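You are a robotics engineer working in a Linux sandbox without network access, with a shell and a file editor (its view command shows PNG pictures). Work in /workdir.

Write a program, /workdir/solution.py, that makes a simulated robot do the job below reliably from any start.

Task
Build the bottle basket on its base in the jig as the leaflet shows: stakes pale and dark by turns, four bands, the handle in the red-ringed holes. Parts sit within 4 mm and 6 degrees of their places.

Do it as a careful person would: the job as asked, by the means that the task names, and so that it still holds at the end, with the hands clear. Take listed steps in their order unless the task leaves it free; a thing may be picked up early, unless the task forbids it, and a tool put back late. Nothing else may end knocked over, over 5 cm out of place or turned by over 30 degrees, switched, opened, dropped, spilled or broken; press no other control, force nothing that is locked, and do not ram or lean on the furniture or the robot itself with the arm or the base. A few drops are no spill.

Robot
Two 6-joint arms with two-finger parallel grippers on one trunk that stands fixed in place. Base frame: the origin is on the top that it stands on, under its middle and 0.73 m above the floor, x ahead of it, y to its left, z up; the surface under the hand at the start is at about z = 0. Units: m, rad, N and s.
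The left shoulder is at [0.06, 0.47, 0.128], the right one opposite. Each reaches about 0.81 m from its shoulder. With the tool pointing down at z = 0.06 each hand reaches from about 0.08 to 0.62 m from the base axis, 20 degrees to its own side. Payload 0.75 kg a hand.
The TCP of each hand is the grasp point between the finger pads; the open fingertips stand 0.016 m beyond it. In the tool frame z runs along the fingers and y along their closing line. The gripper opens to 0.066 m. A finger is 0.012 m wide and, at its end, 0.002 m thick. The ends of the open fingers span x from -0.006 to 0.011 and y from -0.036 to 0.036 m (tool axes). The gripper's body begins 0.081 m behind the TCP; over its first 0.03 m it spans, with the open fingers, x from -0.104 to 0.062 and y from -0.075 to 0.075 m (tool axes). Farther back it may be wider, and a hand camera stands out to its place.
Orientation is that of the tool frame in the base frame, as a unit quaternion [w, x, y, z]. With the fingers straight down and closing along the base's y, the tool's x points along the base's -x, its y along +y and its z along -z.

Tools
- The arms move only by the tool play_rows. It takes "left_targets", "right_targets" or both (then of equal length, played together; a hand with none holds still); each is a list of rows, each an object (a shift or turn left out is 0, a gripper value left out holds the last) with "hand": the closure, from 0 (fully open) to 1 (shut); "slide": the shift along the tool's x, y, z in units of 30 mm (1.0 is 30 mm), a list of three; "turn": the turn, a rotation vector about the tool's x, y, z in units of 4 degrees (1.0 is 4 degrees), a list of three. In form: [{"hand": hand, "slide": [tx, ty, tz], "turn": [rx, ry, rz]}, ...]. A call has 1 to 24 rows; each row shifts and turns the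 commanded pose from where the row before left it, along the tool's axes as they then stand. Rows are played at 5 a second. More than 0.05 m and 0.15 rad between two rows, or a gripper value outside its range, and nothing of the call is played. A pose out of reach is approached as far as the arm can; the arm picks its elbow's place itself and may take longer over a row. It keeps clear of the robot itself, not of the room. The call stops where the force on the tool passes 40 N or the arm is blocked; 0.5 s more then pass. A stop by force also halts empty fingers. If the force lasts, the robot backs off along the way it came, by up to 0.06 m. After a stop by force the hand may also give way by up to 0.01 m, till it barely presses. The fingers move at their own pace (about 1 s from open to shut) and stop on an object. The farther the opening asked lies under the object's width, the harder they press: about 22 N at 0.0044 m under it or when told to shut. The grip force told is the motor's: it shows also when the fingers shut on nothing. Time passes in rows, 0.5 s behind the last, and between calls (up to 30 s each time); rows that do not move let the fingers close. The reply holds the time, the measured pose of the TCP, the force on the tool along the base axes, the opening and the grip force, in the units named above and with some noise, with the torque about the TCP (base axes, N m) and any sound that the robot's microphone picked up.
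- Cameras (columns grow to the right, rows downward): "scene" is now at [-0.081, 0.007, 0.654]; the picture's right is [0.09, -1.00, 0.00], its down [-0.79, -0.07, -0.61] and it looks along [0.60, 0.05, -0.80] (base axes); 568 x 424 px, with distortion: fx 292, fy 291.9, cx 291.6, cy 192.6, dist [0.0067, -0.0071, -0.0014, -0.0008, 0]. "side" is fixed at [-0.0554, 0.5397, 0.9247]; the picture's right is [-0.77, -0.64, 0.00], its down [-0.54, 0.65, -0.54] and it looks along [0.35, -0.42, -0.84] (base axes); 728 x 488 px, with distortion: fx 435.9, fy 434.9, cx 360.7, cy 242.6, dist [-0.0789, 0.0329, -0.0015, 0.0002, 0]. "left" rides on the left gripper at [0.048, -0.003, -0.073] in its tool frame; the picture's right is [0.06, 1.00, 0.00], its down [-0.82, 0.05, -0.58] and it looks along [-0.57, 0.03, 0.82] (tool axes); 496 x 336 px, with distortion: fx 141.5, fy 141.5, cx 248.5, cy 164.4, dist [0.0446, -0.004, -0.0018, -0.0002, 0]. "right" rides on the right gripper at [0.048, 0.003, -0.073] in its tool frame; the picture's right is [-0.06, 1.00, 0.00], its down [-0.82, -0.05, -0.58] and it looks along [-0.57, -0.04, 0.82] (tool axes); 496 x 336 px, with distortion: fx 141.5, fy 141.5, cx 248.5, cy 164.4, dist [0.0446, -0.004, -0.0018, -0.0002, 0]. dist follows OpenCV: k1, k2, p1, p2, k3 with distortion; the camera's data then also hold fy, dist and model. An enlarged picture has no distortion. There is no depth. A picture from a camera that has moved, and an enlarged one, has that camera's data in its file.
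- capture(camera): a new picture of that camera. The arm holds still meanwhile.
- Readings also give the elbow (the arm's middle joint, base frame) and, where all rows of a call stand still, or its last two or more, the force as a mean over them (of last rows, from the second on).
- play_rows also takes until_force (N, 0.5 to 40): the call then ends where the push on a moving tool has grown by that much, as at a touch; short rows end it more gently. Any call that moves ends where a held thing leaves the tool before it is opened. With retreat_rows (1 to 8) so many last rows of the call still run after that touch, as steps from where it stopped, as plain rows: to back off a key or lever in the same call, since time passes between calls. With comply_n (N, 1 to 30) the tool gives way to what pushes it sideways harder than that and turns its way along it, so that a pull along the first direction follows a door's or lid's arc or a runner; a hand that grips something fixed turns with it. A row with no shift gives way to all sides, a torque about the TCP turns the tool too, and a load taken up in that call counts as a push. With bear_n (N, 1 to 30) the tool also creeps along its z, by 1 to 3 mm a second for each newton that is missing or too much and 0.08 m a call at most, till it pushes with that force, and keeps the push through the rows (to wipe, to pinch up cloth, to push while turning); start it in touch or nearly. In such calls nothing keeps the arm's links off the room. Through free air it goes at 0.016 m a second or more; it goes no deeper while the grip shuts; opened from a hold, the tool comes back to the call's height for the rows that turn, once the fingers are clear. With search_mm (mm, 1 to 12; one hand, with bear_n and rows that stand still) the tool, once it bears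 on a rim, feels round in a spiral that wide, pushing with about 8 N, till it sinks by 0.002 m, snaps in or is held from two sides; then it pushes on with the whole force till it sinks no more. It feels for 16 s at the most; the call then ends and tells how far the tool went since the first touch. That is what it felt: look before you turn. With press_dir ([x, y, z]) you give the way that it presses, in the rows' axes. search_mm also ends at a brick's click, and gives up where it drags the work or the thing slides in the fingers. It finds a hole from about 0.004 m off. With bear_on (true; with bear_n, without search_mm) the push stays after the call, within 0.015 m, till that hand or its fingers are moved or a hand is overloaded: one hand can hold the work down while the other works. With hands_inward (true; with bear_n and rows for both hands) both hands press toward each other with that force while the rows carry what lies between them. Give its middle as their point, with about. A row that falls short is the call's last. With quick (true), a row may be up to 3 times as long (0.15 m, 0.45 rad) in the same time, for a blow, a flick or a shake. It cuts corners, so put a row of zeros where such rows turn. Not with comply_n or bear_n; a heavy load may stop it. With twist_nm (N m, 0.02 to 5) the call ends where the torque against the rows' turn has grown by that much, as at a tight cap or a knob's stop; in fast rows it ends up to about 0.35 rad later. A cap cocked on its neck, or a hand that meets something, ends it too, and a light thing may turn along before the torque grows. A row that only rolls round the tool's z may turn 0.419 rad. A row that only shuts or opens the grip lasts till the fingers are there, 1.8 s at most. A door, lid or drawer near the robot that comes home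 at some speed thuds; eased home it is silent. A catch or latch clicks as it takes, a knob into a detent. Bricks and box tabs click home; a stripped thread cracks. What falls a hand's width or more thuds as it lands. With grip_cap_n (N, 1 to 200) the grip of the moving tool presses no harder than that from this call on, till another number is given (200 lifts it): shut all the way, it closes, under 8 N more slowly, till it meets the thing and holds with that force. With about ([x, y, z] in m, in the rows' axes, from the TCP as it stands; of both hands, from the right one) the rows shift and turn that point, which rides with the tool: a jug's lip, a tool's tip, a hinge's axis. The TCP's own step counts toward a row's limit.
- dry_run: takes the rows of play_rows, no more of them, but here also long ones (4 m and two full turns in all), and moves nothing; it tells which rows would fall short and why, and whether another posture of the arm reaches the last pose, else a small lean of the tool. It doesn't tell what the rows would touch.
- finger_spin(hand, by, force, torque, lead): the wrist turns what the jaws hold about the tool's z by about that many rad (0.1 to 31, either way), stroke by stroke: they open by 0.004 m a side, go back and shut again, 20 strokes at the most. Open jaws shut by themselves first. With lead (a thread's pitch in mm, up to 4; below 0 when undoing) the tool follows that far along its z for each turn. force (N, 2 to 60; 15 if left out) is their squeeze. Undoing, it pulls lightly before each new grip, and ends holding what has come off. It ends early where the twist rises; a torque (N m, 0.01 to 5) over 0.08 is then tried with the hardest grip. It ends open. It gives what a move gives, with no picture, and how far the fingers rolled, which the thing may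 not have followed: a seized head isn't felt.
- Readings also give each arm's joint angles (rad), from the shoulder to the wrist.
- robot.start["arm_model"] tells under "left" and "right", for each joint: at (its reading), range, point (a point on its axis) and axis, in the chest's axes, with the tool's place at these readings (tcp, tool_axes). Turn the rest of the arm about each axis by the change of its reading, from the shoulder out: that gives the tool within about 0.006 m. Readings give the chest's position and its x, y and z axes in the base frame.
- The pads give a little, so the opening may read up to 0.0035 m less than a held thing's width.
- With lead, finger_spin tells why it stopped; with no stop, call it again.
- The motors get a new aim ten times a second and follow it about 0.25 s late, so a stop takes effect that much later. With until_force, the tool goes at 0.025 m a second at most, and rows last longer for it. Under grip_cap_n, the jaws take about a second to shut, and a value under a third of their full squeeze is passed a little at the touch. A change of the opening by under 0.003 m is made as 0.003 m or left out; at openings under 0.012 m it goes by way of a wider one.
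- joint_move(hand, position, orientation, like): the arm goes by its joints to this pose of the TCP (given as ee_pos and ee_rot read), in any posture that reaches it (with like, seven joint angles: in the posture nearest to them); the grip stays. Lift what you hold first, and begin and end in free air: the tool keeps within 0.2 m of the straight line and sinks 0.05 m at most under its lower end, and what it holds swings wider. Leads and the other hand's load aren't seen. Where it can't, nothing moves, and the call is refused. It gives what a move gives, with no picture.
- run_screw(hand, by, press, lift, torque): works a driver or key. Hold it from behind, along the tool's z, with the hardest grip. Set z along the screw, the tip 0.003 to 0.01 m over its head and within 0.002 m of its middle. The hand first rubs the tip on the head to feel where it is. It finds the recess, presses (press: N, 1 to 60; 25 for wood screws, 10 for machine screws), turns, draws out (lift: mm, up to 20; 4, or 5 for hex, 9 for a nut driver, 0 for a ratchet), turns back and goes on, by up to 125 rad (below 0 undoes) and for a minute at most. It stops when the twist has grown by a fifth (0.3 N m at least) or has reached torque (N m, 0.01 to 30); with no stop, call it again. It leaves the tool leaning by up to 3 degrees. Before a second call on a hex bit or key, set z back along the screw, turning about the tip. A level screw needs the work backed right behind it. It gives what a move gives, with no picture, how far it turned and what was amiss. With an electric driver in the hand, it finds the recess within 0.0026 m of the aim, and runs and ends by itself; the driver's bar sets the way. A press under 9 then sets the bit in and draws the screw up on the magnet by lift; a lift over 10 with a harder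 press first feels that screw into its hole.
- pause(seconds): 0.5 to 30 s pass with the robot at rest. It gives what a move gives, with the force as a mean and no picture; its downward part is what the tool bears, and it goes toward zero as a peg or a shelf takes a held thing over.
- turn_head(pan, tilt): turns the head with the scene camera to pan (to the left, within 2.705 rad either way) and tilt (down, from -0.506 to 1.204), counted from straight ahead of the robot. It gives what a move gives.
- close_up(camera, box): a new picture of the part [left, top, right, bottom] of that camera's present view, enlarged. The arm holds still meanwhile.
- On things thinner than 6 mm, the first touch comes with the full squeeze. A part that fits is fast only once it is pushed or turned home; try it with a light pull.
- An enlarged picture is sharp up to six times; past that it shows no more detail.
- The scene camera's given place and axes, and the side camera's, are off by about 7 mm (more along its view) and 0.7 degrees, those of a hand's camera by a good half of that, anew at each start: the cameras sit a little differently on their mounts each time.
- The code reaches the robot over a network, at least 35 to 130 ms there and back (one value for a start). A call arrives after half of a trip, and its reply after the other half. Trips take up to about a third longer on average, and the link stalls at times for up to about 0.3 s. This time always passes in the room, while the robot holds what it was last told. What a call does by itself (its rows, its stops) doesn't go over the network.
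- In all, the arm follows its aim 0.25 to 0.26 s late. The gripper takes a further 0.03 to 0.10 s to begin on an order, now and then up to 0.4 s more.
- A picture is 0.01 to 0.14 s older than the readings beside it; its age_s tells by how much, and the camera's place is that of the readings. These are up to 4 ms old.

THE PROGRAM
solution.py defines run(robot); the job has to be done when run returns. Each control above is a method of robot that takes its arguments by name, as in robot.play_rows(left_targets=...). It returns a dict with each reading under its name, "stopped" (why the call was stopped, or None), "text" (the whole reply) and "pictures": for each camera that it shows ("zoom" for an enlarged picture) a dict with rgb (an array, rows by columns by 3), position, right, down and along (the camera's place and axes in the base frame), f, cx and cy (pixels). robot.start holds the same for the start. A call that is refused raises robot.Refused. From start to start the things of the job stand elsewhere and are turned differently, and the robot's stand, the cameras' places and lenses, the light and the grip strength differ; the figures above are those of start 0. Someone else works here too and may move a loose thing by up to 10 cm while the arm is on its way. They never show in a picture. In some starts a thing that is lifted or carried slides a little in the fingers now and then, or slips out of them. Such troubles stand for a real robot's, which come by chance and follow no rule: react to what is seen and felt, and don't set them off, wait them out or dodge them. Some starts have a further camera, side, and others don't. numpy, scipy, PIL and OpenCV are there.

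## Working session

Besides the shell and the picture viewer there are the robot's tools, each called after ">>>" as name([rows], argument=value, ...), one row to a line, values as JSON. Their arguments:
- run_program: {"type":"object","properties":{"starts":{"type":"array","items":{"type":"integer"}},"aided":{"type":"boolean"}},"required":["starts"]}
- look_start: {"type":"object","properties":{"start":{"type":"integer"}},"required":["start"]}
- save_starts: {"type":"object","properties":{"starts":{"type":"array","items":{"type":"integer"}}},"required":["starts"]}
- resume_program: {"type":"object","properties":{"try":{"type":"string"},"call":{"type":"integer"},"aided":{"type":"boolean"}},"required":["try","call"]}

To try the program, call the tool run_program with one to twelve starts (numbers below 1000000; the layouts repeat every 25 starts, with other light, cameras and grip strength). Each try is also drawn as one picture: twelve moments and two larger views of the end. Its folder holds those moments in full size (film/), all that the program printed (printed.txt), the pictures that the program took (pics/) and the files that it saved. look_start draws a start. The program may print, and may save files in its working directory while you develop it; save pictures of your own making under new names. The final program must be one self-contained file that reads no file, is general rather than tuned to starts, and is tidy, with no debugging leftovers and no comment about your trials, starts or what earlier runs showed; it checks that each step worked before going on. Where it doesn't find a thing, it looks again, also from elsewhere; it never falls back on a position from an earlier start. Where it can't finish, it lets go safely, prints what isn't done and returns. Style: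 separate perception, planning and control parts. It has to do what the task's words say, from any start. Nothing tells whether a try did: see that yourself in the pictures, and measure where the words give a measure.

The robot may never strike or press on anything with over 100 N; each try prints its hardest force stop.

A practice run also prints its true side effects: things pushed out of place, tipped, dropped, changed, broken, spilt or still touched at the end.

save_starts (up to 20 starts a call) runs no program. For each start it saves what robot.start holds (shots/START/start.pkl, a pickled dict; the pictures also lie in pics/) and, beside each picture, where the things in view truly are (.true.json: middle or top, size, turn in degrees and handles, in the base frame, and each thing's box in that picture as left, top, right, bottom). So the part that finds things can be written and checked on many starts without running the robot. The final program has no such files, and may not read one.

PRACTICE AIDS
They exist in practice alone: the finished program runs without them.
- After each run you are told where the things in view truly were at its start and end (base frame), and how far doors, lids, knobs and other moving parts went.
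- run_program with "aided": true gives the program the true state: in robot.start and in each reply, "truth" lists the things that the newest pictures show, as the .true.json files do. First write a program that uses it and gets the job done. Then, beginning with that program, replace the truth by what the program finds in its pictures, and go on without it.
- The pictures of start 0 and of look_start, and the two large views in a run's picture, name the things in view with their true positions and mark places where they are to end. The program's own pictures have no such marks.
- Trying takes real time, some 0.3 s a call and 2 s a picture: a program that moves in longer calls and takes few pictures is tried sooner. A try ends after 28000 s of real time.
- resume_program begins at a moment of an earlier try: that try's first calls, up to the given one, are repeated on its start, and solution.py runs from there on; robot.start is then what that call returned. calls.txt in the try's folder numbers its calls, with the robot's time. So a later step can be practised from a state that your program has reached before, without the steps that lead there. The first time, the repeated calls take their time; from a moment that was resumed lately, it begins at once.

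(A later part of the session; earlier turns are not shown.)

```bash
cd /workdir && sed -n 322,362p src/60_job.py; cat src/40_planning.py
```

```text
        wood = np.median(view.colours(circle(base.centre + (0.015, 0, 0), 0.02)[None])[0], axis=0)
        tops = {}
        for shade, indices in STAKE_HOLES.items():
            for index in self.scene.stakes.intersection(indices):
                top, score = find_stake_top(view, base.holes[index], shade, wood)
                if score > CLEAR:
                    tops[index] = top
                else:  # dev
                    note("UNSEEN", index, score)  # dev
        note("\ntops", *["%d%s" % (k, mm((t - base.holes[k])[:2])) for k, t in tops.items() if np.linalg.norm((t - base.holes[k])[:2]) > 0.002])  # dev
        return tops

    def check(self):
        """Marks those holes as empty that are seen to be so. The hands look too, if a top is missing."""
        scene, view = self.scene, self.shop.look_at_basket()

        def empty(view, indices):
            return {k for k in indices if locate_hole(view, scene.base.holes[k], 0.003) is not None}

        scene.stakes -= empty(view, scene.stakes)
        doubtful = scene.stakes - set(self.find_tops(view))
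        for arm, wanted in itertools.product(self.shop.arms, SURVEY_VIEWS[1:3]):
            target = viewing_pose(arm.reach, scene.base.centre, wanted, scene.pillars())
            if doubtful & scene.stakes and target is not None:
                self.shop.travel(arm, target)
                scene.stakes -= empty(arm.look(scene.base.outline), doubtful)

    def gather(self):
        """Tips those stakes inward whose tops would stand in a band's way."""
        centre = self.scene.base.centre
        for _ in range(3):
            outward = [level(top - centre) for top in self.find_tops(self.shop.look_at_basket()).values()]
            outward = [unit(v) for v in outward if np.linalg.norm(v) > HOLE_CIRCLE + 0.0018]
            if not outward:
                return
            for direction in outward:
                point = centre + (HOLE_CIRCLE + STAKE_RADIUS - 0.0015) * direction
                self.shop.nudge(at_height(point, STAKE_TOP - 0.012), -direction)


class BandWork:


# ======================================================================================
# Planning
# ======================================================================================

FINGER_END = 0.016              # beyond the TCP
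FULL_OPENING = 0.066
WRIST_REACH = 0.598             # from the shoulder
ELBOW_RADIUS = 0.063


def box_surface(low, high, spacing):
    ticks = [np.linspace(a, b, int(np.ceil((b - a) / spacing)) + 1) for a, b in zip(low, high)]
    points = np.stack(np.meshgrid(*ticks, indexing="ij"), axis=-1).reshape(-1, 3)
    return points[(np.isclose(points, low) | np.isclose(points, high)).any(1)]


def finger_surface():
    """Points on the finger that lies towards +y, with the gripper shut."""
    rings = []
    for back in np.arange(0, 0.081, 0.004):
        half_width = 0.007 + 0.32 * min(back, 0.07)
        z = FINGER_END - back
        rings.append(box_surface((-half_width, 0.04 * back, z),
                                 (half_width, min(0.002 + 0.38 * back, 0.023), z + 1e-4), 0.005)[::2])
    return np.vstack(rings)


FINGER = finger_surface()
GRIPPER_BODY = np.vstack([
    box_surface((-0.036, -0.078, -0.112), (0.032, 0.078, -0.072), 0.01),        # rail
    box_surface((-0.036, -0.032, -0.210), (0.032, 0.032, -0.112), 0.012),       # motor
    box_surface((0.020, -0.011, -0.092), (0.064, 0.011, -0.070), 0.008),        # camera
    box_surface((-0.125, -0.030, -0.150), (-0.036, 0.030, -0.095), 0.015)])     # bracket


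def gripper_surface(opening):
    finger = FINGER + (0, opening / 2, 0)
    return np.vstack([finger, finger * (1, -1, 1), GRIPPER_BODY])


def pillar(centre, radius, top):
    """An obstacle: an upright cylinder that stands on the table."""
    return (centre[0], centre[1], radius, top)


def clearance(points, pillars):
    """The least gap between points and pillars."""
    pillars = np.reshape(pillars, (-1, 4))
    aside = np.linalg.norm(points[:, None, :2] - pillars[:, :2], axis=-1) - pillars[:, 2]
    return float(np.maximum(aside, points[:, 2:] - pillars[:, 3]).min(initial=1.0))


def sight_gap(eye, target, pillars):
    """How far beside an upright target the other rods appear, at the target's distance."""
    pillars = np.reshape(pillars, (-1, 4))
    ahead = level(target - eye)
    others = level(pillars[pillars[:, 2] <= STAKE_RADIUS, :3] - eye)
    depth = others @ unit(ahead) / np.linalg.norm(ahead)
    beside = np.abs(others @ np.cross(UP, unit(ahead)))
    gaps = (beside - STAKE_RADIUS) / np.maximum(depth, 1e-3) - STAKE_RADIUS
    return float(gaps[(depth > 0.15) & (depth < 1.7)].min(initial=1.0))


class Scene:
    """What is known of the things on the table."""

    def __init__(self, shoulders):
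        self.shoulders = shoulders
        self.table = None           # its least and greatest coordinates
        self.base = None
        self.racks = {}             # by shade: the places of the holes
        self.racked = {}            # by shade: which of them still hold a stake
        self.block = None           # the places of the handle's feet in its block
        self.handle = None          # its frame, unless a hand holds it
        self.stakes = set()         # the holes of the base that are filled
        self.loose_bands = []       # colour and middle of each band on the table
        self.layers = 0             # how many bands are on the basket

    def stake_pillars(self):
        return [pillar(self.base.holes[index], STAKE_RADIUS, STAKE_TOP) for index in self.stakes]

    def pillars(self):
        found = [pillar((0, 0), 0.052, 0.07), pillar((-0.01, 0), 0.04, 1.0)]        # the head's post
        for shoulder in self.shoulders:
            found += [pillar(shoulder, 0.118, 0.03), pillar(shoulder, 0.075, 0.2)]
        if self.base is None:
            return found
        found += [pillar(self.base.centre, JIG_RADIUS, BASE_TOP), *self.stake_pillars(),
                  pillar(self.base.centre, BAND_OUTSIDE, BASE_TOP + self.layers * BAND_HEIGHT)]
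        for shade, places in self.racks.items():
            found += [pillar(place, 0.022, RACK_TOP) for place in places]
            found += [pillar(places[k], STAKE_RADIUS, RACK_FLOOR + STAKE_LENGTH) for k in self.racked[shade]]
        if self.block is not None:
            found += [pillar(place, 0.024, BLOCK_TOP) for place in np.linspace(*self.block, 5)]
        if self.handle is not None:
            found += [pillar(p, 0.006, p[2] + 0.008) for p in apply(self.handle, arch(0, 180, 15))]
        return found + [pillar(middle, BAND_OUTSIDE, BAND_HEIGHT) for _, middle in self.loose_bands]


class Reach:
    """The postures that an arm may use."""

    def __init__(self, model):
        self.model = model
        self.kinematics = model.kinematics
        self.shoulder = model.kinematics.shoulder
        self.elbow_room = 0.035     # how far the elbow may stand out sideways beyond the shoulder

    def keep_within(self, table):
        """Lets the elbow use the room up to the table's side, where a wall may stand."""
        side = max(corner[1] * np.sign(self.shoulder[1]) for corner in table)
        self.elbow_room = max(self.elbow_room, side - abs(self.shoulder[1]) - ELBOW_RADIUS)

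    def facing(self, point):
        return bearing(point - self.shoulder)

    def allows(self, joints, spare=False):
        """Whether a posture may be used. One that is only planned so far must have room to spare."""
        points, _, _ = self.kinematics.skeleton(joints)
        low, high = self.kinematics.limits.T
        elbow, wrist = (points[[2, 4], 1] - self.shoulder[1]) * np.sign(self.shoulder[1])
        angles = np.r_[joints - low, high - joints, joints[4] - 0.15, 1.6 - abs(joints[3])]
        lengths = (max(self.elbow_room, wrist) - elbow, WRIST_REACH - np.linalg.norm(points[4] - self.shoulder))
        return bool(angles.min() > (0.1 if spare else 0.02) and min(lengths) > (0.012 if spare else 0.0))

    def posture(self, target, spare=False):
        """The joint angles, with the elbow up and the wrist bent down, for a tool pose, or None."""
        wrist = apply(target, (0, 0, -0.2))
        if np.linalg.norm(wrist - self.shoulder) > WRIST_REACH + 0.01:
            return None
        seed = np.array([0.0, 0.1, 1.4, 0.0, 1.2, 0.0])
        tool = self.kinematics.forward(seed)
        seed[0] = wrapped(self.facing(wrist) - self.facing(tool[:3, 3])) * self.kinematics.axes[0, 2]
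        tool = self.kinematics.forward(seed)
        across = tool[:3, :3].T @ target[:3, 1]
        seed[5] = np.arctan2(-across[0], across[1])
        joints = self.model.joints_for(target, seed)
        return joints if joints is not None and self.allows(joints, spare) else None

    def reaches(self, target, lifts=(0.0,)):
        return all(self.posture(shifted(target, lift * UP), spare=True) is not None for lift in lifts)

    def raised(self, joints, rise):
        """A posture with the tool higher: straight up if that is possible, else by the shoulder."""
        straight = self.model.joints_for(shifted(self.model.tool(joints), rise * UP), joints)
        if straight is not None and self.allows(straight):
            return straight
        swung = joints + np.eye(6)[1] * rise / self.kinematics.jacobian(joints)[0][2, 1]
        return swung if self.allows(swung) else joints

    def between(self, start, goal, step=0.035):
        """Postures on the joints' shortest way, with the tool about a step apart."""
        change = inverse(self.model.tool(start)) @ self.model.tool(goal)
        count = int(max(np.linalg.norm(change[:3, 3]), np.linalg.norm(turn_vector(change)) / 4) / step) + 1
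        return list(np.linspace(start, goal, count + 1)[1:])

    def route(self, start, goal, shape, pillars):
        """Postures to the goal, high enough that points of the tool keep clear of the pillars."""
        def gap(postures):
            return min(clearance(apply(self.model.tool(joints), shape), pillars) for joints in postures)

        needed = min(0.02, gap([start, goal]) - 0.002)
        routes = [self.between(start, goal)]
        for rise in (0.03, 0.06, 0.1, 0.15):
            if gap(routes[-1]) >= needed:
                return routes[-1]
            corners = [start, self.raised(start, rise), self.raised(goal, rise), goal]
            routes.append([joints for leg in zip(corners, corners[1:]) for joints in self.between(*leg)])
        best = max(routes, key=gap)
        return best if gap(best) > min(needed, 0.004) else None


SWIVELS = np.radians([0, 8, -8, 16, -16, 24, -24, 32, -32, 40, -40])
SURVEY_VIEWS = [                # swivel, lean, aim ahead (degrees), aim aside, height of the camera
    (0, 35, 5, 0.0, 0.31), (30, 30, 5, 0.3, 0.29), (-30, 30, 5, -0.3, 0.29),
    (0, 15, 15, 0.0, 0.27), (45, 20, 10, -0.3, 0.25), (-45, 20, 10, 0.3, 0.25),
    (0, 45, -2, 0.0, 0.24), (20, 40, 0, -0.4, 0.24), (-20, 40, 0, 0.4, 0.24),
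    (-55, 12, 20, 0.4, 0.27), (55, 12, 20, -0.4, 0.27)]


def parking_pose(reach):
    azimuth = -0.17 * np.sign(reach.shoulder[1])
    return pose(at_height(reach.shoulder + 0.35 * heading(azimuth), 0.31), leaning(azimuth, 0.4))


def viewing_pose(reach, point, view, pillars):
    """A free tool pose from which the hand's camera sees a point much as described, or None."""
    swivel, lean, ahead, aside, height = view
    for more in range(0, 25, 5):
        axes = leaning(reach.facing(point) + np.radians(swivel), np.radians(lean + more))
        ray = axes @ (-np.tan(np.radians(ahead - more / 2)), aside, 1.0)
        eye = point + ray * (height - point[2]) / ray[2]
        target = pose(eye - axes @ reach.model.camera_seat[:3, 3], axes)
        if clearance(apply(target, gripper_surface(FULL_OPENING)), pillars) > 0.03 and reach.reaches(target):
            return target
    return None


def rod_hold(lean, height, azimuth=0.0):
    """The tool's pose, in a part's frame, when it pinches the part's upright rod at a height."""
    axes = leaning(azimuth, lean)
    return pose(height * UP - 0.006 * axes[:, 2], axes)


def stake_stance(reach, top, hold, opening, pillars, lift, sighted):
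    """The best way to turn the frame of a stake with its top here, and a score; or None."""
    best = None
    for swivel in SWIVELS:
        frame = pose(top, turn((reach.facing(top) + swivel) * UP))
        tool = frame @ hold
        gap = clearance(apply(tool, gripper_surface(opening)), pillars)
        sight = sight_gap(apply(tool, reach.model.seat()[:3, 3]), top, pillars) if sighted else 0.0
        score = 2 * min(gap, 0.006) + 0.5 * min(sight, 0.008) - 0.003 * abs(swivel)
        if (best is None or score > best[0]) and reach.reaches(tool, (0, lift)):
            best = (score, frame)
    return best


def plan_stake(reach, top, hole, pillars):
    """A hold that suits both the rack and the hole, and the stake's frame at the rack; or None."""
    plans = []
    for lean in np.radians([25, 30, 35, 40]):
        hold = rod_hold(lean, -0.010)
        pick = stake_stance(reach, top, hold, 0.020, pillars, 0.04, True)
        place = stake_stance(reach, at_height(hole, STAKE_TOP + 0.005), hold, 0.014, pillars, 0.025, False)
        if pick and place:
            plans.append((pick[0] + place[0] - 0.005 * lean, hold, pick[1]))
    return max(plans, key=lambda plan: plan[0])[1:] if plans else None


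def carrying_pose(reach, frame, held, height):
    """The tool pose that has a stake's tip at a height, leant if it must be; or None."""
    tip = pose(at_height(apply(frame, TIP), height), frame[:3, :3])
    for lean in np.radians([*range(0, 41, 5), -5, -10, -15]):
        tool = tip @ pose(rotation=turn([0, -lean, 0])) @ pose(-TIP) @ inverse(held)
        if reach.reaches(tool):
            return tool
    return None


@dataclass
class BandPlan:
    hold: np.ndarray            # the tool's pose in the band's frame
    pinch: np.ndarray           # the pinched point of the wall
    pick: np.ndarray            # the band's frame where it is taken
    place: np.ndarray           # and as low round the stakes as the fingers can go


def band_place(reach, scene, side, lean):
    """The hold, the pinch and the lowest frame of a band, with the fingers at a red hole; or None."""
    pinch = np.array([0, -side * BAND_RADIUS, 0.019])
    axes = leaning(0, lean)
    hold = pose(pinch - (FINGER_END - 0.006) * axes[:, 2], axes)
    fingers, stakes = apply(hold, gripper_surface(0.009)), scene.stake_pillars()
    heights = np.arange(BASE_TOP + scene.layers * BAND_HEIGHT + 0.002, STAKE_TOP - 0.015, 0.002)
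    for z, hole, shift in itertools.product(heights, HANDLE_HOLES, (0.0, 0.04, 0.08, 0.12)):
        yaw = bearing(scene.base.holes[hole] - scene.base.centre) + side * (np.pi / 2 + shift)
        frame = pose(at_height(scene.base.centre, z), turn(yaw * UP))
        if np.cos(yaw - reach.facing(scene.base.centre)) > 0 and clearance(apply(frame, fingers), stakes) > 0.001 \
                and reach.reaches(frame @ hold, (STAKE_TOP + 0.03 - z, 0)):
            return hold, pinch, frame
    return None


def plan_band(reach, scene, lying):
    """How this arm can take a band that lies so and put it round the stakes, or None."""
    pillars, facing = scene.pillars(), reach.facing(lying[:3, 3])
    inward = -np.sign(reach.shoulder[1])
    for side, lean in itertools.product((inward, -inward), np.radians([6, 12, 18, 24, 30])):
        placing = band_place(reach, scene, side, lean)
        if placing is None:
            continue
        hold, pinch, place = placing
        picks = []
        for swivel in np.radians(np.arange(-110, 111, 10)):
            frame = lying @ pose(rotation=turn((facing + swivel - bearing(lying[:3, 0])) * UP))
            tool = frame @ hold
            gap = clearance(apply(tool, gripper_surface(0.03)), pillars)
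            room = np.linalg.norm(level(tool[:3, 3] - reach.shoulder))
            picks.append((3 * min(gap, 0.025) + min(room, 0.3) - 0.02 * abs(swivel), gap, frame))
        for _, gap, frame in sorted(picks, key=lambda pick: -pick[0]):
            if gap > 0.001 and reach.reaches(frame @ hold, (0, 0.06, STAKE_TOP + 0.025 - frame[2, 3])):
                return BandPlan(hold, pinch, frame, place)
    return None


def plan_nudge(reach, point, direction, pillars):
    """A pose of the open hand from which one closing finger sweeps up to a point; or None."""
    for lean, sign in itertools.product(np.radians([0, 8, 16, 24, 32]), (1, -1)):
        azimuth = bearing(direction) + sign * np.pi / 2
        axes = leaning(azimuth, lean)
        tool = pose(point + 0.021 * direction - (FINGER_END - 0.003) * axes[:, 2], axes)
        if np.cos(azimuth - reach.facing(point)) > -0.2 \
                and clearance(apply(tool, gripper_surface(FULL_OPENING)), pillars) > 0.004 \
                and reach.reaches(tool, (0, STAKE_TOP + 0.025 - point[2])):
            return tool
    return None


def plan_handle(reach, scene, standing):
    """A hold on the standing handle's first leg, and the handle's frame in the basket; or None."""
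    plans = []
    for hole, lean, azimuth in itertools.product(HANDLE_HOLES, (28, 33, 38, 43), (-45, -35, -25, 25, 35, 45)):
        foot = scene.base.holes[hole]
        seat = pose(at_height(foot, HOLE_FLOOR + LEG_LENGTH), turn(bearing(scene.base.centre - foot) * UP))
        hold = rod_hold(np.radians(lean), 0.002, np.radians(azimuth))
        swivels = [wrapped(bearing(frame[:3, 0]) + np.radians(azimuth) - reach.facing(frame[:3, 3]))
                   for frame in (seat, standing)]
        cost = abs(np.degrees(swivels[0])) + 0.3 * abs(np.degrees(swivels[1])) + 2 * lean + abs(abs(azimuth) - 35)
        plans.append((cost, hold, seat))
    for _, hold, seat in sorted(plans, key=lambda plan: plan[0]):
        if reach.reaches(seat @ hold, (STAKE_LENGTH + 0.012, 0)) and reach.reaches(standing @ hold, (0, 0.14)):
            return hold, seat
    return None


def plan_crown_hold(reach, seat):
    """A pose in which the fingers close across the top of the seated handle, or None."""
    for lean, half_turn in itertools.product(np.radians([0, 10, 20, 30, 40]), (0, np.pi)):
        axes = leaning(bearing(seat[:3, 0]) + half_turn, lean)
        tool = pose(apply(seat, CROWN) - 0.008 * axes[:, 2], axes)
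        if np.cos(bearing(-axes[:, 0]) - reach.facing(tool[:3, 3])) > -0.2 and reach.reaches(tool, (0, 0.04)):
            return tool
    return None
```

```bash
cd /workdir && cat src/32_perception_rods.py src/20_calibration.py
```

```text
# ======================================================================================
# Perception: rods (stakes and the handle's legs)
# ======================================================================================

CLEAR = 0.3                     # the least score of an edge that is believed


@dataclass
class Sighting:
    """A point of a part, given in the part's frame, was seen to lie on a plane."""
    point: np.ndarray
    through: np.ndarray
    normal: np.ndarray
    noise: float


def fit_part(guess, spread, sightings):
    """The pose near the guess that best explains the sightings, and the misfit in sigmas."""
    def errors(x):
        frame = guess @ small_pose(x)
        return np.r_[x / spread, [(apply(frame, s.point) - s.through) @ s.normal / s.noise
                                  for s in sightings]]
    fit = least_squares(errors, np.zeros(6), x_scale=0.001)
    return guess @ small_pose(fit.x), float(np.linalg.norm(fit.fun))


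def slopes(view, grid, axis, step):
    """The change of log colour per millimetre along one axis of a grid of points."""
    image = np.log(view.colours(grid) + 12)
    return ndimage.gaussian_filter1d(image, 0.00025 / step, axis=axis, order=1) * 0.001 / step


def edge_score(slope):
    """From 0 for no edge towards 1 for a strong one."""
    strength = np.linalg.norm(slope, axis=-1)
    return strength / (strength + 0.2)


def ticks_within(reach, step):
    return np.arange(-round(reach / step), round(reach / step) + 1) * step


def sight_rod(view, frame, line, slack, step=0.0001):
    """Traces a rod along points of its axis, whose two ends may each be off by their slack.

    Returns the sightings of these ends and how clearly both flanks showed, from 0 to 1.
    """
    points = apply(frame, line)
    across = unit(np.cross(np.gradient(points, axis=0), points - view.eye))
    shown = view.shows(points, margin=3)
    if shown.mean() < 0.35:
        return [], 0.0
    shares = np.linspace(0, 1, len(line))[shown]
    offsets = ticks_within(max(slack) + STAKE_RADIUS + 0.001, step)
    strip = points[shown, None] + offsets[:, None] * across[shown, None]
    edges = edge_score(slopes(view, strip, 1, step))
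    width = round(STAKE_RADIUS / step)
    one, other = np.roll(edges, width, axis=1), np.roll(edges, -width, axis=1)
    flanks = (one + other + 2 * np.minimum(one, other)) / 4 - 0.5 * edges - 0.5 * greenness(view.colours(strip))
    first, last = np.meshgrid(*[ticks_within(s, step) for s in slack], indexing="ij")
    columns = np.round((first[..., None] + shares * (last - first)[..., None] - offsets[0]) / step)
    score = flanks[np.arange(len(shares)), columns.astype(int)].mean(-1)
    best = np.unravel_index(score.argmax(), score.shape)
    seen = points + np.linspace(first[best], last[best], len(line))[:, None] * across
    normals = unit(np.cross(np.gradient(seen, axis=0), seen - view.eye))
    return [Sighting(line[k], view.eye, normals[k], 0.0002) for k in (0, -1)], float(score[best])


def end_outline(sine):
    """Points and normals round a rod's tapered end, whose axis meets the view at this sine."""
    cosine = np.sqrt(max(1 - sine * sine, 0.01))
    angles = np.linspace(-np.pi / 2, np.pi / 2, 61)
    normals = np.stack([np.cos(angles), np.sin(angles)], axis=1)
    ellipse = unit(normals * (cosine, 1)) * (cosine, 1)
    rings = np.array([(STAKE_RADIUS - TAPER_WIDTH) * ellipse, STAKE_RADIUS * ellipse - (TAPER_LENGTH * sine, 0)])
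    points = rings[(rings * normals).sum(-1).argmax(0), np.arange(len(angles))]
    points = np.vstack([points[0] - (0.002, 0), points, points[-1] - (0.002, 0)])
    lengths = np.r_[0, np.cumsum(np.linalg.norm(np.diff(points, axis=0), axis=1) + 1e-9)]
    stations = np.linspace(0, lengths[-1], 33)
    points = np.stack([np.interp(stations, lengths, column) for column in points.T], axis=1)
    return points, unit(np.gradient(points, axis=0))[:, ::-1] * (1, -1)


def sight_end(view, frame, end, outward, slack, step=0.0001):
    """Finds a rod's end, which may be off by its slack along and across the rod.

    Returns its sightings and how clearly it showed.
    """
    centre, axis = apply(frame, end), frame[:3, :3] @ outward
    ray = unit(centre - view.eye)
    across = unit(np.cross(axis, ray))
    along = np.cross(ray, across)
    lengths, widths = ticks_within(slack[0] + 0.012, step), ticks_within(slack[1] + STAKE_RADIUS + 0.001, step)
    grid = centre + lengths[:, None, None] * along + widths[:, None] * across
    lengthwise, crosswise = slopes(view, grid, 0, step), slopes(view, grid, 1, step)
    shifts = np.array(list(itertools.product(*[ticks_within(s, step) for s in slack])))

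    tint = redness(view.colours(grid))

    def cells(points):
        found = np.round((shifts[:, None] + points - (lengths[0], widths[0])) / step).astype(int)
        return found[..., 0], found[..., 1]

    def edges_at(points, normals):
        where = cells(points)
        return edge_score(lengthwise[where] * normals[:, :1] + crosswise[where] * normals[:, 1:])

    inside = np.stack([np.arange(-0.011, -0.004, 0.0003), np.zeros(24)], axis=1)
    taper = np.array(list(itertools.product(np.linspace(-0.003, 0, 5), (-0.001, 0, 0.001))))
    score = edges_at(*end_outline(axis @ along)).mean(1) \
        - 0.5 * edges_at(inside, np.tile([1.0, 0.0], (len(inside), 1))).max(1) \
        - np.clip(np.abs(tint[cells(taper)] - tint[cells(inside[:8])].mean(1, keepdims=True)) - 0.08, 0, 0.3).mean(1) \
        - 0.04 * (shifts[:, 0] / slack[0]) ** 2
    places = centre + shifts @ np.array([along, across])
    score[~view.shows(places + 0.002 * along)] = 0.0
    seen = unit(places[score.argmax()] - view.eye)
    return [Sighting(end, view.eye, unit(np.cross(seen, way)), 0.0003) for way in (along, across)], float(score.max())


@dataclass
class Rod:
    """A stretch of a part's rod that a picture may show."""
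    line: np.ndarray
    slack: tuple

    def sight(self, view, frame):
        return sight_rod(view, frame, self.line, self.slack)


@dataclass
class End:
    """An end of a part's rod that a picture may show."""
    point: np.ndarray
    outward: np.ndarray
    slack: tuple

    def sight(self, view, frame):
        return sight_end(view, frame, self.point, self.outward, self.slack)


@dataclass
class Measurement:
    frame: np.ndarray
    scores: np.ndarray          # how clearly each feature showed
    misfit: float               # in sigmas

    def shows(self, features=slice(None)):
        return bool((self.scores[features] > CLEAR).all() and self.misfit < 7)


def measure_part(guess, spread, looks):
    """Fits a part to its features, one after the other. Each look is (view, features, noise gain)."""
    frame, misfit, sightings, scores = guess, 0.0, [], []
    for view, features, gain in looks:
        for feature in features:
            seen, score = feature.sight(view, frame)
            scores.append(score)
            if score > CLEAR:
                sightings += [Sighting(s.point, s.through, s.normal, gain * s.noise) for s in seen]
                frame, misfit = fit_part(guess, np.asarray(spread), sightings)
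    return Measurement(frame, np.array(scores), misfit)


# A stake's frame lies in its top. The handle's lies in the top of one leg, with x towards the other.
TOP = np.zeros(3)
TIP = -STAKE_LENGTH * UP
CROWN = np.array([HOLE_CIRCLE, 0, HOLE_CIRCLE])
HANDLE_TIPS = np.array([(0, 0, -LEG_LENGTH), (HANDLE_SPAN, 0, -LEG_LENGTH)])


def shaft(upper, lower, x=0.0):
    """Points of a stake's or leg's axis between two depths below its top."""
    return np.linspace((x, 0, -upper), (x, 0, -lower), 40)


def arch(first, last, count=30):
    """Points of the handle's arch between two angles, in degrees."""
    angles = np.radians(np.linspace(first, last, count))
    return HOLE_CIRCLE * np.stack([1 - np.cos(angles), np.zeros(count), np.sin(angles)], axis=1)


def standing_handle(foot, other_foot):
    """The frame of the handle in its block."""
    return pose(at_height(foot, RACK_FLOOR + LEG_LENGTH), turn(bearing(other_foot - foot) * UP))


SHADES = {
    "dark": lambda colours: -np.log(colours.sum(-1) + 30),
    "pale": lambda colours: 3 * np.log(colours[..., 0] + 30) - 2 * np.log(colours[..., 2] + 30),
    "handle": redness,
}
UPRIGHT_HEIGHTS = {             # from and to which height a rod shows, and where it must not
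    "dark": (0.032, 0.128, (0.006, 0.016, 0.139, 0.148)),
    "pale": (0.050, 0.128, (0.139, 0.148)),
    "handle": (0.040, 0.130, (0.015, 0.026)),
}
UPRIGHT_PATTERNS = {
    "dark": np.array([(x, y, 0) for x in (-0.5, 0.5) for y in (-1, 0, 1)]) * (*RACK_PITCH, 0),
    "pale": np.array([(x, y, 0) for x in (-0.5, 0.5) for y in (-1.5, -0.5, 0.5, 1.5)]) * (*RACK_PITCH, 0),
    "handle": np.array([(0, -HOLE_CIRCLE, 0), (0, HOLE_CIRCLE, 0)]),
}


def upright_score(view, grid, shade, heights):
    """For each place of a level grid, how much it looks as if a rod of this shade stood there."""
    aside = 1.8 * STAKE_RADIUS * unit(np.cross(UP, grid - view.eye))
    total = 0.0
    for z in heights:
        points = at_height(grid, z)
        middle, left, right = (SHADES[shade](view.colours(points + k * aside)) for k in (0, -1, 1))
        total = total + np.clip((middle - np.maximum(left, right)) / 0.25, 0, 1) * view.shows(points)
    return total / len(heights)


def upright_map(view, grid, shade):
    """For each place of a level grid, how much it looks like the foot of a rod in a wooden holder."""
    step = grid[1, 0, 0] - grid[0, 0, 0]
    low, high, beyond = UPRIGHT_HEIGHTS[shade]
    score = upright_score(view, grid, shade, np.linspace(low, high, 9)) \
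        - 0.4 * upright_score(view, grid, shade, beyond)
    on_wood = redness(view.colours(at_height(grid, RACK_TOP))) > np.median(redness(view.colours(grid))) + 0.2
    score += 0.3 * mean_around(on_wood, 0, 0.012 / step)
    return ndimage.uniform_filter(ndimage.maximum_filter(score, size=2 if step > 0.002 else 3), size=3)


def match_uprights(view, shade, feet, reach, step, angles):
    """Rods that stand like these feet, shifted by up to the reach and turned by one of the angles.

    Returns their feet and a score.
    """
    centre = level(feet.mean(0))
    pattern = level(feet) - centre
    grid = level_grid(centre, reach + np.linalg.norm(pattern, axis=1).max(), step)
    score, within = upright_map(view, grid, shade), np.abs(grid - centre).max(-1) <= reach
    best = (-np.inf, None)
    for angle in angles:
        offsets = pattern @ turn(angle * UP).T
        total = within * sum(ndimage.shift(score, -np.round(offset[:2] / step), order=0) for offset in offsets)
        peak = np.unravel_index(total.argmax(), total.shape)
        if total[peak] > best[0]:
            best = (total[peak], grid[peak] + offsets)
    return best[1], best[0] / len(pattern)


def find_uprights(view, shade, centre, reach, step):
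    """The feet of the stakes in a full rack, or of the handle in its block, and a score."""
    return match_uprights(view, shade, centre + UPRIGHT_PATTERNS[shade], reach, step,
                          np.radians(np.arange(-90, 90, 3)))


def find_stake_top(view, hole, shade, wood, step=0.00015):
    """Where the top of a stake is that stands loosely in this hole, and how clearly it showed."""
    centre = at_height(hole, STAKE_TOP)
    ray = unit(centre - view.eye)
    across = unit(np.cross(UP, ray))
    along = np.cross(ray, across)
    lengths, widths = ticks_within(0.028, step), ticks_within(0.014, step)
    grid = centre + lengths[:, None, None] * along + widths[:, None] * across
    lengthwise, crosswise = slopes(view, grid, 0, step), slopes(view, grid, 1, step)
    colours = view.colours(grid)
    brightness = np.log((colours[..., 1] + 10) / (wood[1] + 10)) * (1 if shade == "pale" else -1)
    likeness = np.clip(brightness / 0.2, -1, 1) - 2 * greenness(colours)
    leans = level_grid((0, 0, 0), 0.009, 0.0003).reshape(-1, 3)
    leans = leans[np.linalg.norm(leans, axis=1) < 0.009]

    def cells(points):
        shares = 1 + points[:, 0] / (UP @ along) / STAKE_LENGTH
        rows = points[:, 0] + np.outer(leans @ along, shares) - lengths[0]
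        columns = points[:, 1] + np.outer(leans @ across, shares) - widths[0]
        return np.round(rows / step).astype(int), np.round(columns / step).astype(int)

    def edges_at(points, normals):
        where = cells(points)
        return edge_score(lengthwise[where] * normals[:, :1] + crosswise[where] * normals[:, 1:]).mean(1)

    shaft = np.linspace(-0.010, -0.004, 8)
    flanks = np.array([(a, side * STAKE_RADIUS) for a in shaft for side in (-1, 1)])
    inside = np.array([(a, side * 0.002) for a in (*shaft, -0.003, -0.002) for side in (-1, 0, 1)])
    score = 0.6 * edges_at(*end_outline(UP @ along)) \
        + 0.4 * edges_at(flanks, np.tile([0.0, 1.0], (len(flanks), 1))) \
        - 0.3 * edges_at(inside[:-6], np.tile([1.0, 0.0], (len(inside) - 6, 1))) \
        + 0.3 * (likeness[cells(inside)].mean(1) - 1)
    return centre + leans[score.argmax()], float(score.max())


# ======================================================================================
# Calibration
# ======================================================================================

MARK_NOISE = 0.00015            # of a hole's measured centre


def mark_errors(view, frame, marks, seen):
    """How far the marks lie from where they were seen, in units of the noise."""
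    distance = np.linalg.norm(marks - view.eye, axis=1, keepdims=True)
    error = (view.project(marks, frame) - view.project(seen)) / view.focal * distance / MARK_NOISE
    return softened(error.ravel())


def softened(error):
    """Errors rescaled so that far outliers weigh little in a least-squares fit."""
    return np.sign(error) * np.sqrt(9.0 * np.log1p(error * error / 9.0))


class ArmModel:
    """Where a hand and its camera truly are for given joint readings.

    The unknowns are the joints' zero errors, the sag of shoulder and elbow, the camera's seat
    and the place of the arm's stand. Each picture of known marks refines them.
    """

    PRIOR = np.r_[[0.02] * 3, [0.05] * 3, [0.02] * 2, [0.004] * 3, [0.008] * 3,
                  0.02, 0.02, 0.002, 0.003, 0.003, 0.01]
    PLAY = np.r_[[0.0003] * 3, [0.001] * 3]      # what is left unexplained in any one posture

    def __init__(self, kinematics, camera_seat):
        self.kinematics = kinematics
        self.camera_seat = camera_seat
        self.values = np.zeros(len(self.PRIOR))
        self.weight = np.diag(1 / self.PRIOR)    # square root of the information matrix
        self.play = np.zeros(6)
        self.middle = np.zeros(3)                # of the fingers' gap, which a pinched stake shows

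    def tool(self, joints, values=None, play=None):
        values = self.values if values is None else values
        points = self.kinematics.skeleton(joints)[0]
        levers = np.linalg.norm((points[4] - points[1:3])[:, :2], axis=1)
        bent = joints + values[:6]
        bent[1:3] += values[6:8] * (levers - (0.45, 0.3))
        stand = pose(self.kinematics.shoulder)
        placed = stand @ small_pose(values[14:20]) @ inverse(stand) @ self.kinematics.forward(bent)
        return placed @ small_pose(self.play if play is None else play) @ pose(self.middle)

    def seat(self, values=None):
        """The camera's pose in the tool frame."""
        return pose(-self.middle) @ self.camera_seat @ small_pose((self.values if values is None else values)[8:14])

    def joints_for(self, target, seed):
        """The readings at which the tool is truly at the target, or None."""
        joints = np.array(seed, float)
        for _ in range(3):
            wanted = self.kinematics.forward(joints) @ inverse(self.tool(joints)) @ target
            joints = self.kinematics.solve(wanted, joints)
            if joints is None:
                return None
        return joints

    def learn(self, joints, view, marks, seen, keep=True):
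        """Fits the model to marks seen by the hand camera; returns the corrected view."""
        count = len(self.values)

        def camera(x):
            return self.tool(joints, x[:count], x[count:]) @ self.seat(x[:count])

        def errors(x):
            return np.r_[self.weight @ (x[:count] - self.values), x[count:] / self.PLAY,
                         mark_errors(view, camera(x), marks, seen)]

        fit = least_squares(errors, np.r_[self.values, self.play], x_scale=0.001, max_nfev=30)
        if keep:
            covariance = np.linalg.inv(fit.jac.T @ fit.jac)[:count, :count]
            self.weight = np.linalg.cholesky(np.linalg.inv(covariance)).T
            self.values, self.play = fit.x[:count], fit.x[count:]
        return view.placed(camera(fit.x))


def fit_fixed_camera(view, marks, seen):
    """The view moved so that the marks appear where they were seen."""
    def errors(x):
        return np.r_[x / np.r_[[0.03] * 3, [0.012] * 3],
                     mark_errors(view, view.frame @ small_pose(x), marks, seen)]
    return view.placed(view.frame @ small_pose(least_squares(errors, np.zeros(6), x_scale=0.001).x))
```

```bash
cd /workdir && cat src/10_geometry.py src/30_perception_base.py src/34_perception_bands.py
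```

```text
"""Builds the bottle basket in the leaflet's order: dark stakes, pale stakes, four bands, handle.

The head camera finds the parts. Each arm then learns its own errors by looking at the holes of
the base, and every part is measured in the fingers before it is set down.

Parts of this file: dimensions, geometry, calibration, perception, planning, control, the job.
Poses are 4 x 4 matrices, in metres, in a frame whose z = 0 is the table.
"""
import itertools
from dataclasses import dataclass
from functools import partial

import cv2
import numpy as np
from scipy import ndimage
from scipy.optimize import least_squares
from scipy.spatial.transform import Rotation

# ======================================================================================
# Dimensions of the kit
# ======================================================================================

BASE_TOP = 0.026
BASE_RADIUS = 0.070
HOLE_CIRCLE = 0.058
HOLE_RADIUS = 0.0039
HOLE_PLANE = 0.0253             # where a bore begins, under its chamfer
HOLE_COUNT = 16
HANDLE_HOLES = (0, 8)           # the red-ringed ones
HOLE_FLOOR = 0.010
JIG_RADIUS = 0.125              # to its corners

STAKE_RADIUS = 0.0035           # the handle is made of the same rod
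STAKE_LENGTH = 0.126
STAKE_TOP = HOLE_FLOOR + STAKE_LENGTH
STAKE_HOLES = {"dark": (2, 4, 6, 10, 12, 14), "pale": (1, 3, 5, 7, 9, 11, 13, 15)}
TAPER_LENGTH = 0.004
TAPER_WIDTH = 0.0015
RACK_TOP = 0.024
RACK_FLOOR = 0.006
RACK_PITCH = (0.040, 0.034)

BAND_RADIUS = 0.065             # to the middle of the wall
BAND_WALL = 0.003
BAND_OUTSIDE = BAND_RADIUS + BAND_WALL / 2
BAND_HEIGHT = 0.024
BAND_ORDER = ("black", "striped", "striped", "red")

LEG_LENGTH = 0.135              # of the handle, up to its half-round arch
HANDLE_SPAN = 2 * HOLE_CIRCLE
BLOCK_TOP = 0.034

UP = np.array([0.0, 0.0, 1.0])


# ======================================================================================
# Geometry
# ======================================================================================

def unit(v):
    v = np.asarray(v, float)
    return v / np.linalg.norm(v, axis=-1, keepdims=True)


def turn(vector):
    """The rotation matrix of a rotation vector."""
    return cv2.Rodrigues(np.asarray(vector, float).reshape(3, 1))[0]


def turn_vector(matrix):
    return Rotation.from_matrix(matrix[:3, :3]).as_rotvec()


def pose(position=(0, 0, 0), rotation=None):
    result = np.eye(4)
    result[:3, 3] = position
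    if rotation is not None:
        result[:3, :3] = rotation
    return result


def small_pose(six):
    """The pose made of a shift and a rotation vector."""
    return pose(six[:3], turn(six[3:6]))


def inverse(frame):
    return pose(-frame[:3, :3].T @ frame[:3, 3], frame[:3, :3].T)


def apply(frame, points):
    return np.asarray(points, float) @ frame[:3, :3].T + frame[:3, 3]


def shifted(frame, by):
    return pose(frame[:3, 3] + by, frame[:3, :3])


def blend(first, second, share):
    """The pose that lies this share of the way from the first pose to the second."""
    rotation = first[:3, :3] @ turn(share * turn_vector(first[:3, :3].T @ second[:3, :3]))
    return pose(first[:3, 3] + share * (second[:3, 3] - first[:3, 3]), rotation)


def heading(angle):
    """Level unit vectors at these angles from the x axis."""
    angle = np.asarray(angle, float)
    return np.stack([np.cos(angle), np.sin(angle), np.zeros_like(angle)], axis=-1)


def bearing(vector):
    return float(np.arctan2(vector[1], vector[0]))


def wrapped(angle):
    return (angle + np.pi) % (2 * np.pi) - np.pi


def at_height(points, z):
    points = np.array(points, float)
    points[..., 2] = z
    return points


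def level(vector):
    return at_height(vector, 0.0)


def circle(centre, radius, count=24, start=0.0):
    return np.asarray(centre) + radius * heading(start + np.arange(count) * 2 * np.pi / count)


def leaning(azimuth, lean):
    """Tool axes: fingers down, then leant towards the azimuth, with the camera underneath."""
    return turn(azimuth * UP) @ turn([0, -lean, 0]) @ np.diag([-1.0, 1.0, -1.0])


def segment_distance(points, starts, ends):
    """Distances from points (n) to segments (m), as an n x m array."""
    along = np.atleast_2d(ends) - np.atleast_2d(starts)
    offset = np.atleast_2d(points)[:, None] - np.atleast_2d(starts)
    share = np.clip((offset * along).sum(-1) / np.maximum((along * along).sum(-1), 1e-12), 0, 1)
    return np.linalg.norm(offset - share[..., None] * along, axis=-1)


SHARPEST_ZOOM = 6


class View:
    """A picture together with its lens and the pose of its camera."""

    def __init__(self, picture, frame=None):
        self.picture = picture
        self.height, self.width = picture["rgb"].shape[:2]
        self.focal = np.array([picture["f"], picture.get("fy", picture["f"])], float)
        self.middle = np.array([picture["cx"], picture["cy"]], float)
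        self.distortion = np.asarray(picture.get("dist", np.zeros(5)), float)
        axes = np.stack([picture["right"], picture["down"], picture["along"]], axis=1)
        self.given = pose(picture["position"], Rotation.from_matrix(axes).as_matrix())
        self.frame = self.given if frame is None else frame

    def placed(self, frame):
        return View(self.picture, frame)

    @property
    def eye(self):
        return self.frame[:3, 3]

    def project(self, points, frame=None):
        local = apply(inverse(self.frame if frame is None else frame), points)
        flat = local[..., :2] / np.maximum(local[..., 2:], 1e-3)
        if self.distortion.any():
            k1, k2, p1, p2, _ = self.distortion
            x, y = flat[..., 0], flat[..., 1]
            r2 = np.minimum(x * x + y * y, 6.0)
            gain = 1 + k1 * r2 + k2 * r2 * r2
            flat = np.stack([x * gain + 2 * p1 * x * y + p2 * (r2 + 2 * x * x),
                             y * gain + 2 * p2 * x * y + p1 * (r2 + 2 * y * y)], axis=-1)
        return flat * self.focal + self.middle

    def shows(self, points, margin=1.0):
        pixels = self.project(points)
        limit = np.array([self.width, self.height]) - 1 - margin
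        return ((pixels >= margin) & (pixels <= limit)).all(-1)

    def colours(self, points):
        """The colours seen where these points lie (the border's, outside the picture)."""
        pixels = self.project(points).astype(np.float32)
        rows = pixels.reshape(-1, pixels.shape[-2], 2)
        image = self.picture["rgb"].astype(np.float32)
        parts = [cv2.remap(image, rows[i:i + 30000], None, cv2.INTER_LINEAR,
                           borderMode=cv2.BORDER_REPLICATE) for i in range(0, len(rows), 30000)]
        return np.concatenate(parts).reshape(pixels.shape[:-1] + (3,))

    def box_around(self, points, margin):
        """A box inside the picture, of the picture's shape, that holds these points and a margin."""
        size = np.array([self.width, self.height], float)
        pixels = self.project(points)
        rim = self.focal * margin / np.linalg.norm(np.asarray(points) - self.eye, axis=1, keepdims=True)
        low, high = np.clip((pixels - rim).min(0), 0, size), np.clip((pixels + rim).max(0), 0, size)
        span = size * np.clip(((high - low) / size).max(), 1 / SHARPEST_ZOOM, 1.0)
        corner = np.clip((low + high - span) / 2, 0, size - span)
        return [float(v) for v in (*corner, *(corner + span))]


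def level_grid(centre, half_width, step):
    """Points of a level square, indexed by x and then by y."""
    ticks = np.arange(-round(half_width / step), round(half_width / step) + 1) * step
    x, y = np.meshgrid(ticks, ticks, indexing="ij")
    return np.asarray(centre) + np.stack([x, y, np.zeros_like(x)], axis=-1)


class Kinematics:
    """An arm as its motors read it."""

    JOINTS = [0, 1, 3, 4, 5, 6]     # the third of the seven listed joints does not move

    def __init__(self, model, chest):
        self.rest = np.array(model["at"])[self.JOINTS]
        self.limits = np.array(model["range"])[self.JOINTS]
        self.points = apply(chest, np.array(model["point"])[self.JOINTS])
        self.axes = unit(np.array(model["axis"])[self.JOINTS]) @ chest[:3, :3].T
        tool_axes = Rotation.from_matrix(np.array(model["tool_axes"]).T).as_matrix()
        self.tool = chest @ pose(model["tcp"], tool_axes)
        self.shoulder = self.points[1]

    def links(self, joints):
        """The motion of each link away from the rest posture."""
        motion, motions = np.eye(4), []
        for point, axis, angle in zip(self.points, self.axes, joints - self.rest):
            rotation = turn(axis * angle)
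            motion = motion @ pose(point - rotation @ point, rotation)
            motions.append(motion)
        return np.array(motions)

    def forward(self, joints):
        return self.links(joints)[-1] @ self.tool

    def skeleton(self, joints):
        """Points on the six joint axes, those axes, and the tool pose."""
        links = self.links(joints)
        points = np.einsum("nij,nj->ni", links[:, :3, :3], self.points) + links[:, :3, 3]
        return points, np.einsum("nij,nj->ni", links[:, :3, :3], self.axes), links[-1] @ self.tool

    def jacobian(self, joints, point=None):
        points, axes, tool = self.skeleton(joints)
        point = tool[:3, 3] if point is None else point
        return np.vstack([np.cross(axes, point - points).T, axes.T]), tool

    def solve(self, target, seed):
        """Joint angles near the seed that reach the target, or None."""
        joints = np.array(seed, float)
        for _ in range(40):
            jacobian, tool = self.jacobian(joints)
            error = np.r_[target[:3, 3] - tool[:3, 3], turn_vector(target[:3, :3] @ tool[:3, :3].T)]
            if np.abs(error).max() < 1e-6:
                return joints
            step = np.linalg.solve(jacobian.T @ jacobian + 1e-6 * np.eye(6), jacobian.T @ error)
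            joints += step * min(1.0, 0.4 / np.abs(step).max())
        return None


# ======================================================================================
# Perception: the base and its holes
# ======================================================================================

@dataclass
class Base:
    centre: np.ndarray
    angle: float                # of hole 0, a red-ringed one

    @property
    def holes(self):
        return circle(at_height(self.centre, HOLE_PLANE), HOLE_CIRCLE, HOLE_COUNT, self.angle)

    @property
    def outline(self):
        return circle(at_height(self.centre, BASE_TOP), BASE_RADIUS + 0.008)


def disc_kernel(inner, outer):
    ticks = np.arange(-int(outer), int(outer) + 1)
    radius = np.hypot(*np.meshgrid(ticks, ticks))
    kernel = ((radius >= inner) & (radius <= outer)).astype(np.float32)
    return kernel / kernel.sum()


def mean_around(image, inner, outer):
    return cv2.filter2D(image.astype(np.float32), -1, disc_kernel(inner, outer))


def redness(colours):
    return np.log((colours[..., 0] + 8) / (colours[..., 1] + 8))


def greenness(colours):
    """From 0 for wood and bands to 1 for the table."""
    return np.clip((-0.05 - redness(colours)) / 0.1, 0, 1)


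def table_corners(view):
    """The least and the greatest coordinates of the table's top."""
    grid = level_grid((0.35, 0, 0), 0.9, 0.01)
    table = grid[ndimage.binary_opening((greenness(view.colours(grid)) > 0.5) & view.shows(grid), iterations=2)]
    return table.min(0, initial=0.0), table.max(0, initial=0.0)


def best_peaks(score, count, apart):
    """The indices of the highest local maxima of an array."""
    peaks = np.argwhere(score == ndimage.maximum_filter(score, size=apart))
    return [tuple(p) for p in peaks[np.argsort(-score[tuple(peaks.T)])[:count]]]


def base_candidates(view, step=0.004):
    """Places on the table that look like the brown disc on its paler jig, best first."""
    grid = level_grid([0.3, 0.0, BASE_TOP], 0.5, step)
    red = redness(view.colours(grid)) * view.shows(grid)
    radius = BASE_RADIUS / step
    score = mean_around(np.minimum(red, 0.6), 0, 0.85 * radius) \
        - 0.5 * mean_around(np.clip(red, 0, 0.6), 1.15 * radius, 1.3 * radius)
    return [grid[p] for p in best_peaks(score, 3, int(radius))]


def match_hole_ring(view, centre, angles, step=0.001):
    """Searches the base's plane for the ring of holes. Returns its holes as seen, and a score."""
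    grid = level_grid(at_height(centre, HOLE_PLANE), 0.11, step)
    colours = view.colours(grid)
    around = mean_around(colours[..., 0], 5.5, 7.5)
    dark = np.clip(1 - mean_around(colours[..., 0], 0, 2.8) / (around + 5), 0, 0.6) * view.shows(grid)
    dark = cv2.GaussianBlur(cv2.dilate(dark.astype(np.float32), np.ones((3, 3))), (0, 0), 1.2)
    red = redness(colours)
    ringed = np.clip(mean_around(red, 5, 7) - mean_around(red, 9, 12), 0, 0.3) * (dark > 0.2)
    ringed = cv2.dilate(ringed.astype(np.float32), np.ones((5, 5)))
    middle, reach = len(grid) // 2, 42
    best = (-1.0, None)
    for angle, scale in itertools.product(angles, (0.93, 0.965, 1.0, 1.035, 1.07)):
        offsets = circle((0, 0, 0), HOLE_CIRCLE * scale, HOLE_COUNT, angle)
        windows = [np.s_[i - reach:i + reach + 1, j - reach:j + reach + 1]
                   for i, j in middle + np.round(offsets[:, :2] / step).astype(int)]
        score = sum(dark[w] for w in windows) + 3 * sum(ringed[windows[k]] for k in HANDLE_HOLES)
        i, j = np.unravel_index(score.argmax(), score.shape)
        if score[i, j] > best[0]:
            best = (score[i, j], grid[middle + i - reach, middle + j - reach] + offsets)
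    return best[1], best[0] / HOLE_COUNT


def locate_hole(view, guess, tolerance, step=0.00025):
    """The centre of the round, dark bore near the guess, or None."""
    grid = level_grid(guess, HOLE_RADIUS + tolerance + 0.002, step)
    red = cv2.GaussianBlur(view.colours(grid)[..., 0], (0, 0), 1.0)
    wood, bore = np.percentile(red, 65), np.percentile(red, 4)
    if bore > 0.5 * wood:
        return None
    limit = 0.62 * bore + 0.38 * wood
    labels, count = ndimage.label(ndimage.binary_fill_holes(red < limit))
    for label in range(1, count + 1):
        blob = labels == label
        points = grid[blob]
        area = len(points) * step ** 2 / (np.pi * HOLE_RADIUS ** 2)
        if not 0.6 < area < 1.4 or not view.shows(points, margin=2).all():
            continue
        centre = points.mean(0)
        roundness = np.linalg.norm(points - centre, axis=1).max() / (HOLE_RADIUS * np.sqrt(area))
        if roundness < 1.2 and np.linalg.norm(centre - guess) < tolerance:
            return centre
    return None


def locate_holes(view, holes, guesses, tolerance):
    """Those of the holes that show near their guesses, and where they show."""
    found = [(hole, locate_hole(view, guess, tolerance)) for hole, guess in zip(holes, guesses)]
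    found = [(hole, seen) for hole, seen in found if seen is not None]
    return np.array([f[0] for f in found]).reshape(-1, 3), np.array([f[1] for f in found]).reshape(-1, 3)


def find_base(view, guess):
    """The base in an enlarged picture and the camera levelled by it, or None."""
    ring, score = match_hole_ring(view, guess, np.radians(np.arange(0, 180, 2.5)))
    if score < 0.3:
        return None
    base = Base(at_height(ring.mean(0), BASE_TOP), bearing(ring[0] - ring[8]))
    marks, seen = locate_holes(view, base.holes, ring, 0.005)
    if len(marks) < 12:
        return None
    return base, fit_fixed_camera(view, marks, seen)


# ======================================================================================
# Perception: bands
# ======================================================================================
# A band's frame lies in the middle of its lower rim.

def band_wall(count=48, z=BAND_HEIGHT / 2):
    return circle(z * UP, BAND_RADIUS, count)


def band_candidates(view, centre, reach=0.7, step=0.003):
    """Places where a ring of a band's size stands out from the table within and around it."""
    grid = level_grid(at_height(centre, BAND_HEIGHT / 2), reach, step)
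    colours = np.log(view.colours(grid) + 20)
    image = np.dstack([0.5 * colours.mean(-1), 2 * (colours[..., 0] - colours[..., 1])])
    image = cv2.GaussianBlur(image, (0, 0), 0.7) * view.shows(grid)[..., None]

    def ring(radius):
        return np.array([np.roll(image, -np.round(offset[:2] / step).astype(int), axis=(0, 1))
                         for offset in circle((0, 0, 0), radius, 24)])

    wall, inside, outside = (ring(BAND_RADIUS + by) for by in (0, -0.022, 0.022))
    contrast = np.minimum(np.linalg.norm(wall - inside, axis=-1), np.linalg.norm(wall - outside, axis=-1))
    score = np.clip(contrast / 0.35, 0, 1).mean(0) - np.linalg.norm(inside - inside.mean(0), axis=-1).mean(0)
    return [(at_height(grid[p], 0.0), float(score[p])) for p in best_peaks(score, 8, int(0.06 / step))]


def band_colour(view, frame):
    """Tells black, striped and red bands apart, by their wall against the ground within."""
    wall = view.colours(apply(frame, band_wall(240))[None])[0]
    ground = np.median(view.colours(apply(frame, circle((0, 0, 0), 0.035))[None])[0], axis=0)
    if np.median(redness(wall)) > 0.42:
        return "red"
    return "striped" if np.percentile(wall[:, 0], 85) > 0.85 * ground[1] else "black"


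def wall_profiles(view, frame, offsets, blockers):
    """Across a band's wall, at places all round it: how well both its edges fit each offset.

    Returns those places in the band's frame, the directions of the offsets, and the scores.
    """
    places = band_wall()
    points = apply(frame, places)
    seen = view.shows(points, margin=6)
    if len(blockers):
        seen &= segment_distance(blockers, view.eye + 0.04 * unit(points - view.eye), points).min(0) > 0.006
    if not seen.any():
        return np.zeros((0, 3)), np.zeros((0, 3)), np.zeros((0, len(offsets)))
    places, points = places[seen], points[seen]
    outward, up = unit(level(places)) @ frame[:3, :3].T, frame[:3, 2]
    tangent = np.cross(up, outward)
    across = unit(np.cross(tangent, points - view.eye))
    half = np.abs(across @ up) * (BAND_HEIGHT - BAND_WALL) / 2 + BAND_WALL / 2
    along = np.linspace(-0.004, 0.004, 9)[:, None, None, None]
    middle = points[:, None] + offsets[:, None] * across[:, None] + along * tangent[:, None] \
        - along ** 2 / (2 * BAND_RADIUS) * outward[:, None]
    step = offsets[1] - offsets[0]
    one, other = (edge_score(slopes(view, middle + (side * half[:, None] * across)[:, None], 2, step).mean(0))
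                  for side in (-1, 1))
    return places, across, (one + other + np.minimum(one, other)) / 3


def fit_band(views, guess, pivot, spread, blockers=()):
    """The pose of a band near the guess, and how clearly its wall showed, from 0 to 1.

    The spread tells how far it may be shifted and turned about the pivot, in its own frame.
    """
    offsets, random = ticks_within(0.02, 0.0002), np.random.default_rng(0)
    frame, total, score, spread = guess, np.zeros(6), 0.0, np.asarray(spread)
    for reach, blurs in ((1.3, (0.002, 0.0015, 0.001, 0.0007, 0.0004)), (0.15, (0.0005, 0.0003, 0.0002))):
        found = [wall_profiles(view, frame, offsets, blockers) for view in views]
        places, across, profiles = (np.concatenate(part) for part in zip(*found))
        if len(places) < 10:
            return guess, 0.0
        across = across @ frame[:3, :3]
        effect = np.hstack([across, np.cross(places - pivot, across)])
        mean, covariance = np.zeros(6), np.diag((reach * spread) ** 2)
        for blur in blurs:
            tries = random.multivariate_normal(mean, covariance, 3000)
            columns = np.clip(np.round((tries @ effect.T - offsets[0]) / 0.0002), 0, len(offsets) - 1)
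            smooth = ndimage.gaussian_filter1d(profiles, blur / 0.0002, axis=1)
            scores = smooth[np.arange(len(places)), columns.astype(int)].mean(1)
            best = np.argsort(0.001 * (((total + tries) / spread) ** 2).sum(1) - scores)[:60]
            mean, covariance, score = tries[best].mean(0), 2 * np.cov(tries[best].T), scores[best].mean()
        total += mean
        frame = guess @ pose(pivot) @ small_pose(total) @ pose(-pivot)
    return frame, float(score)
```

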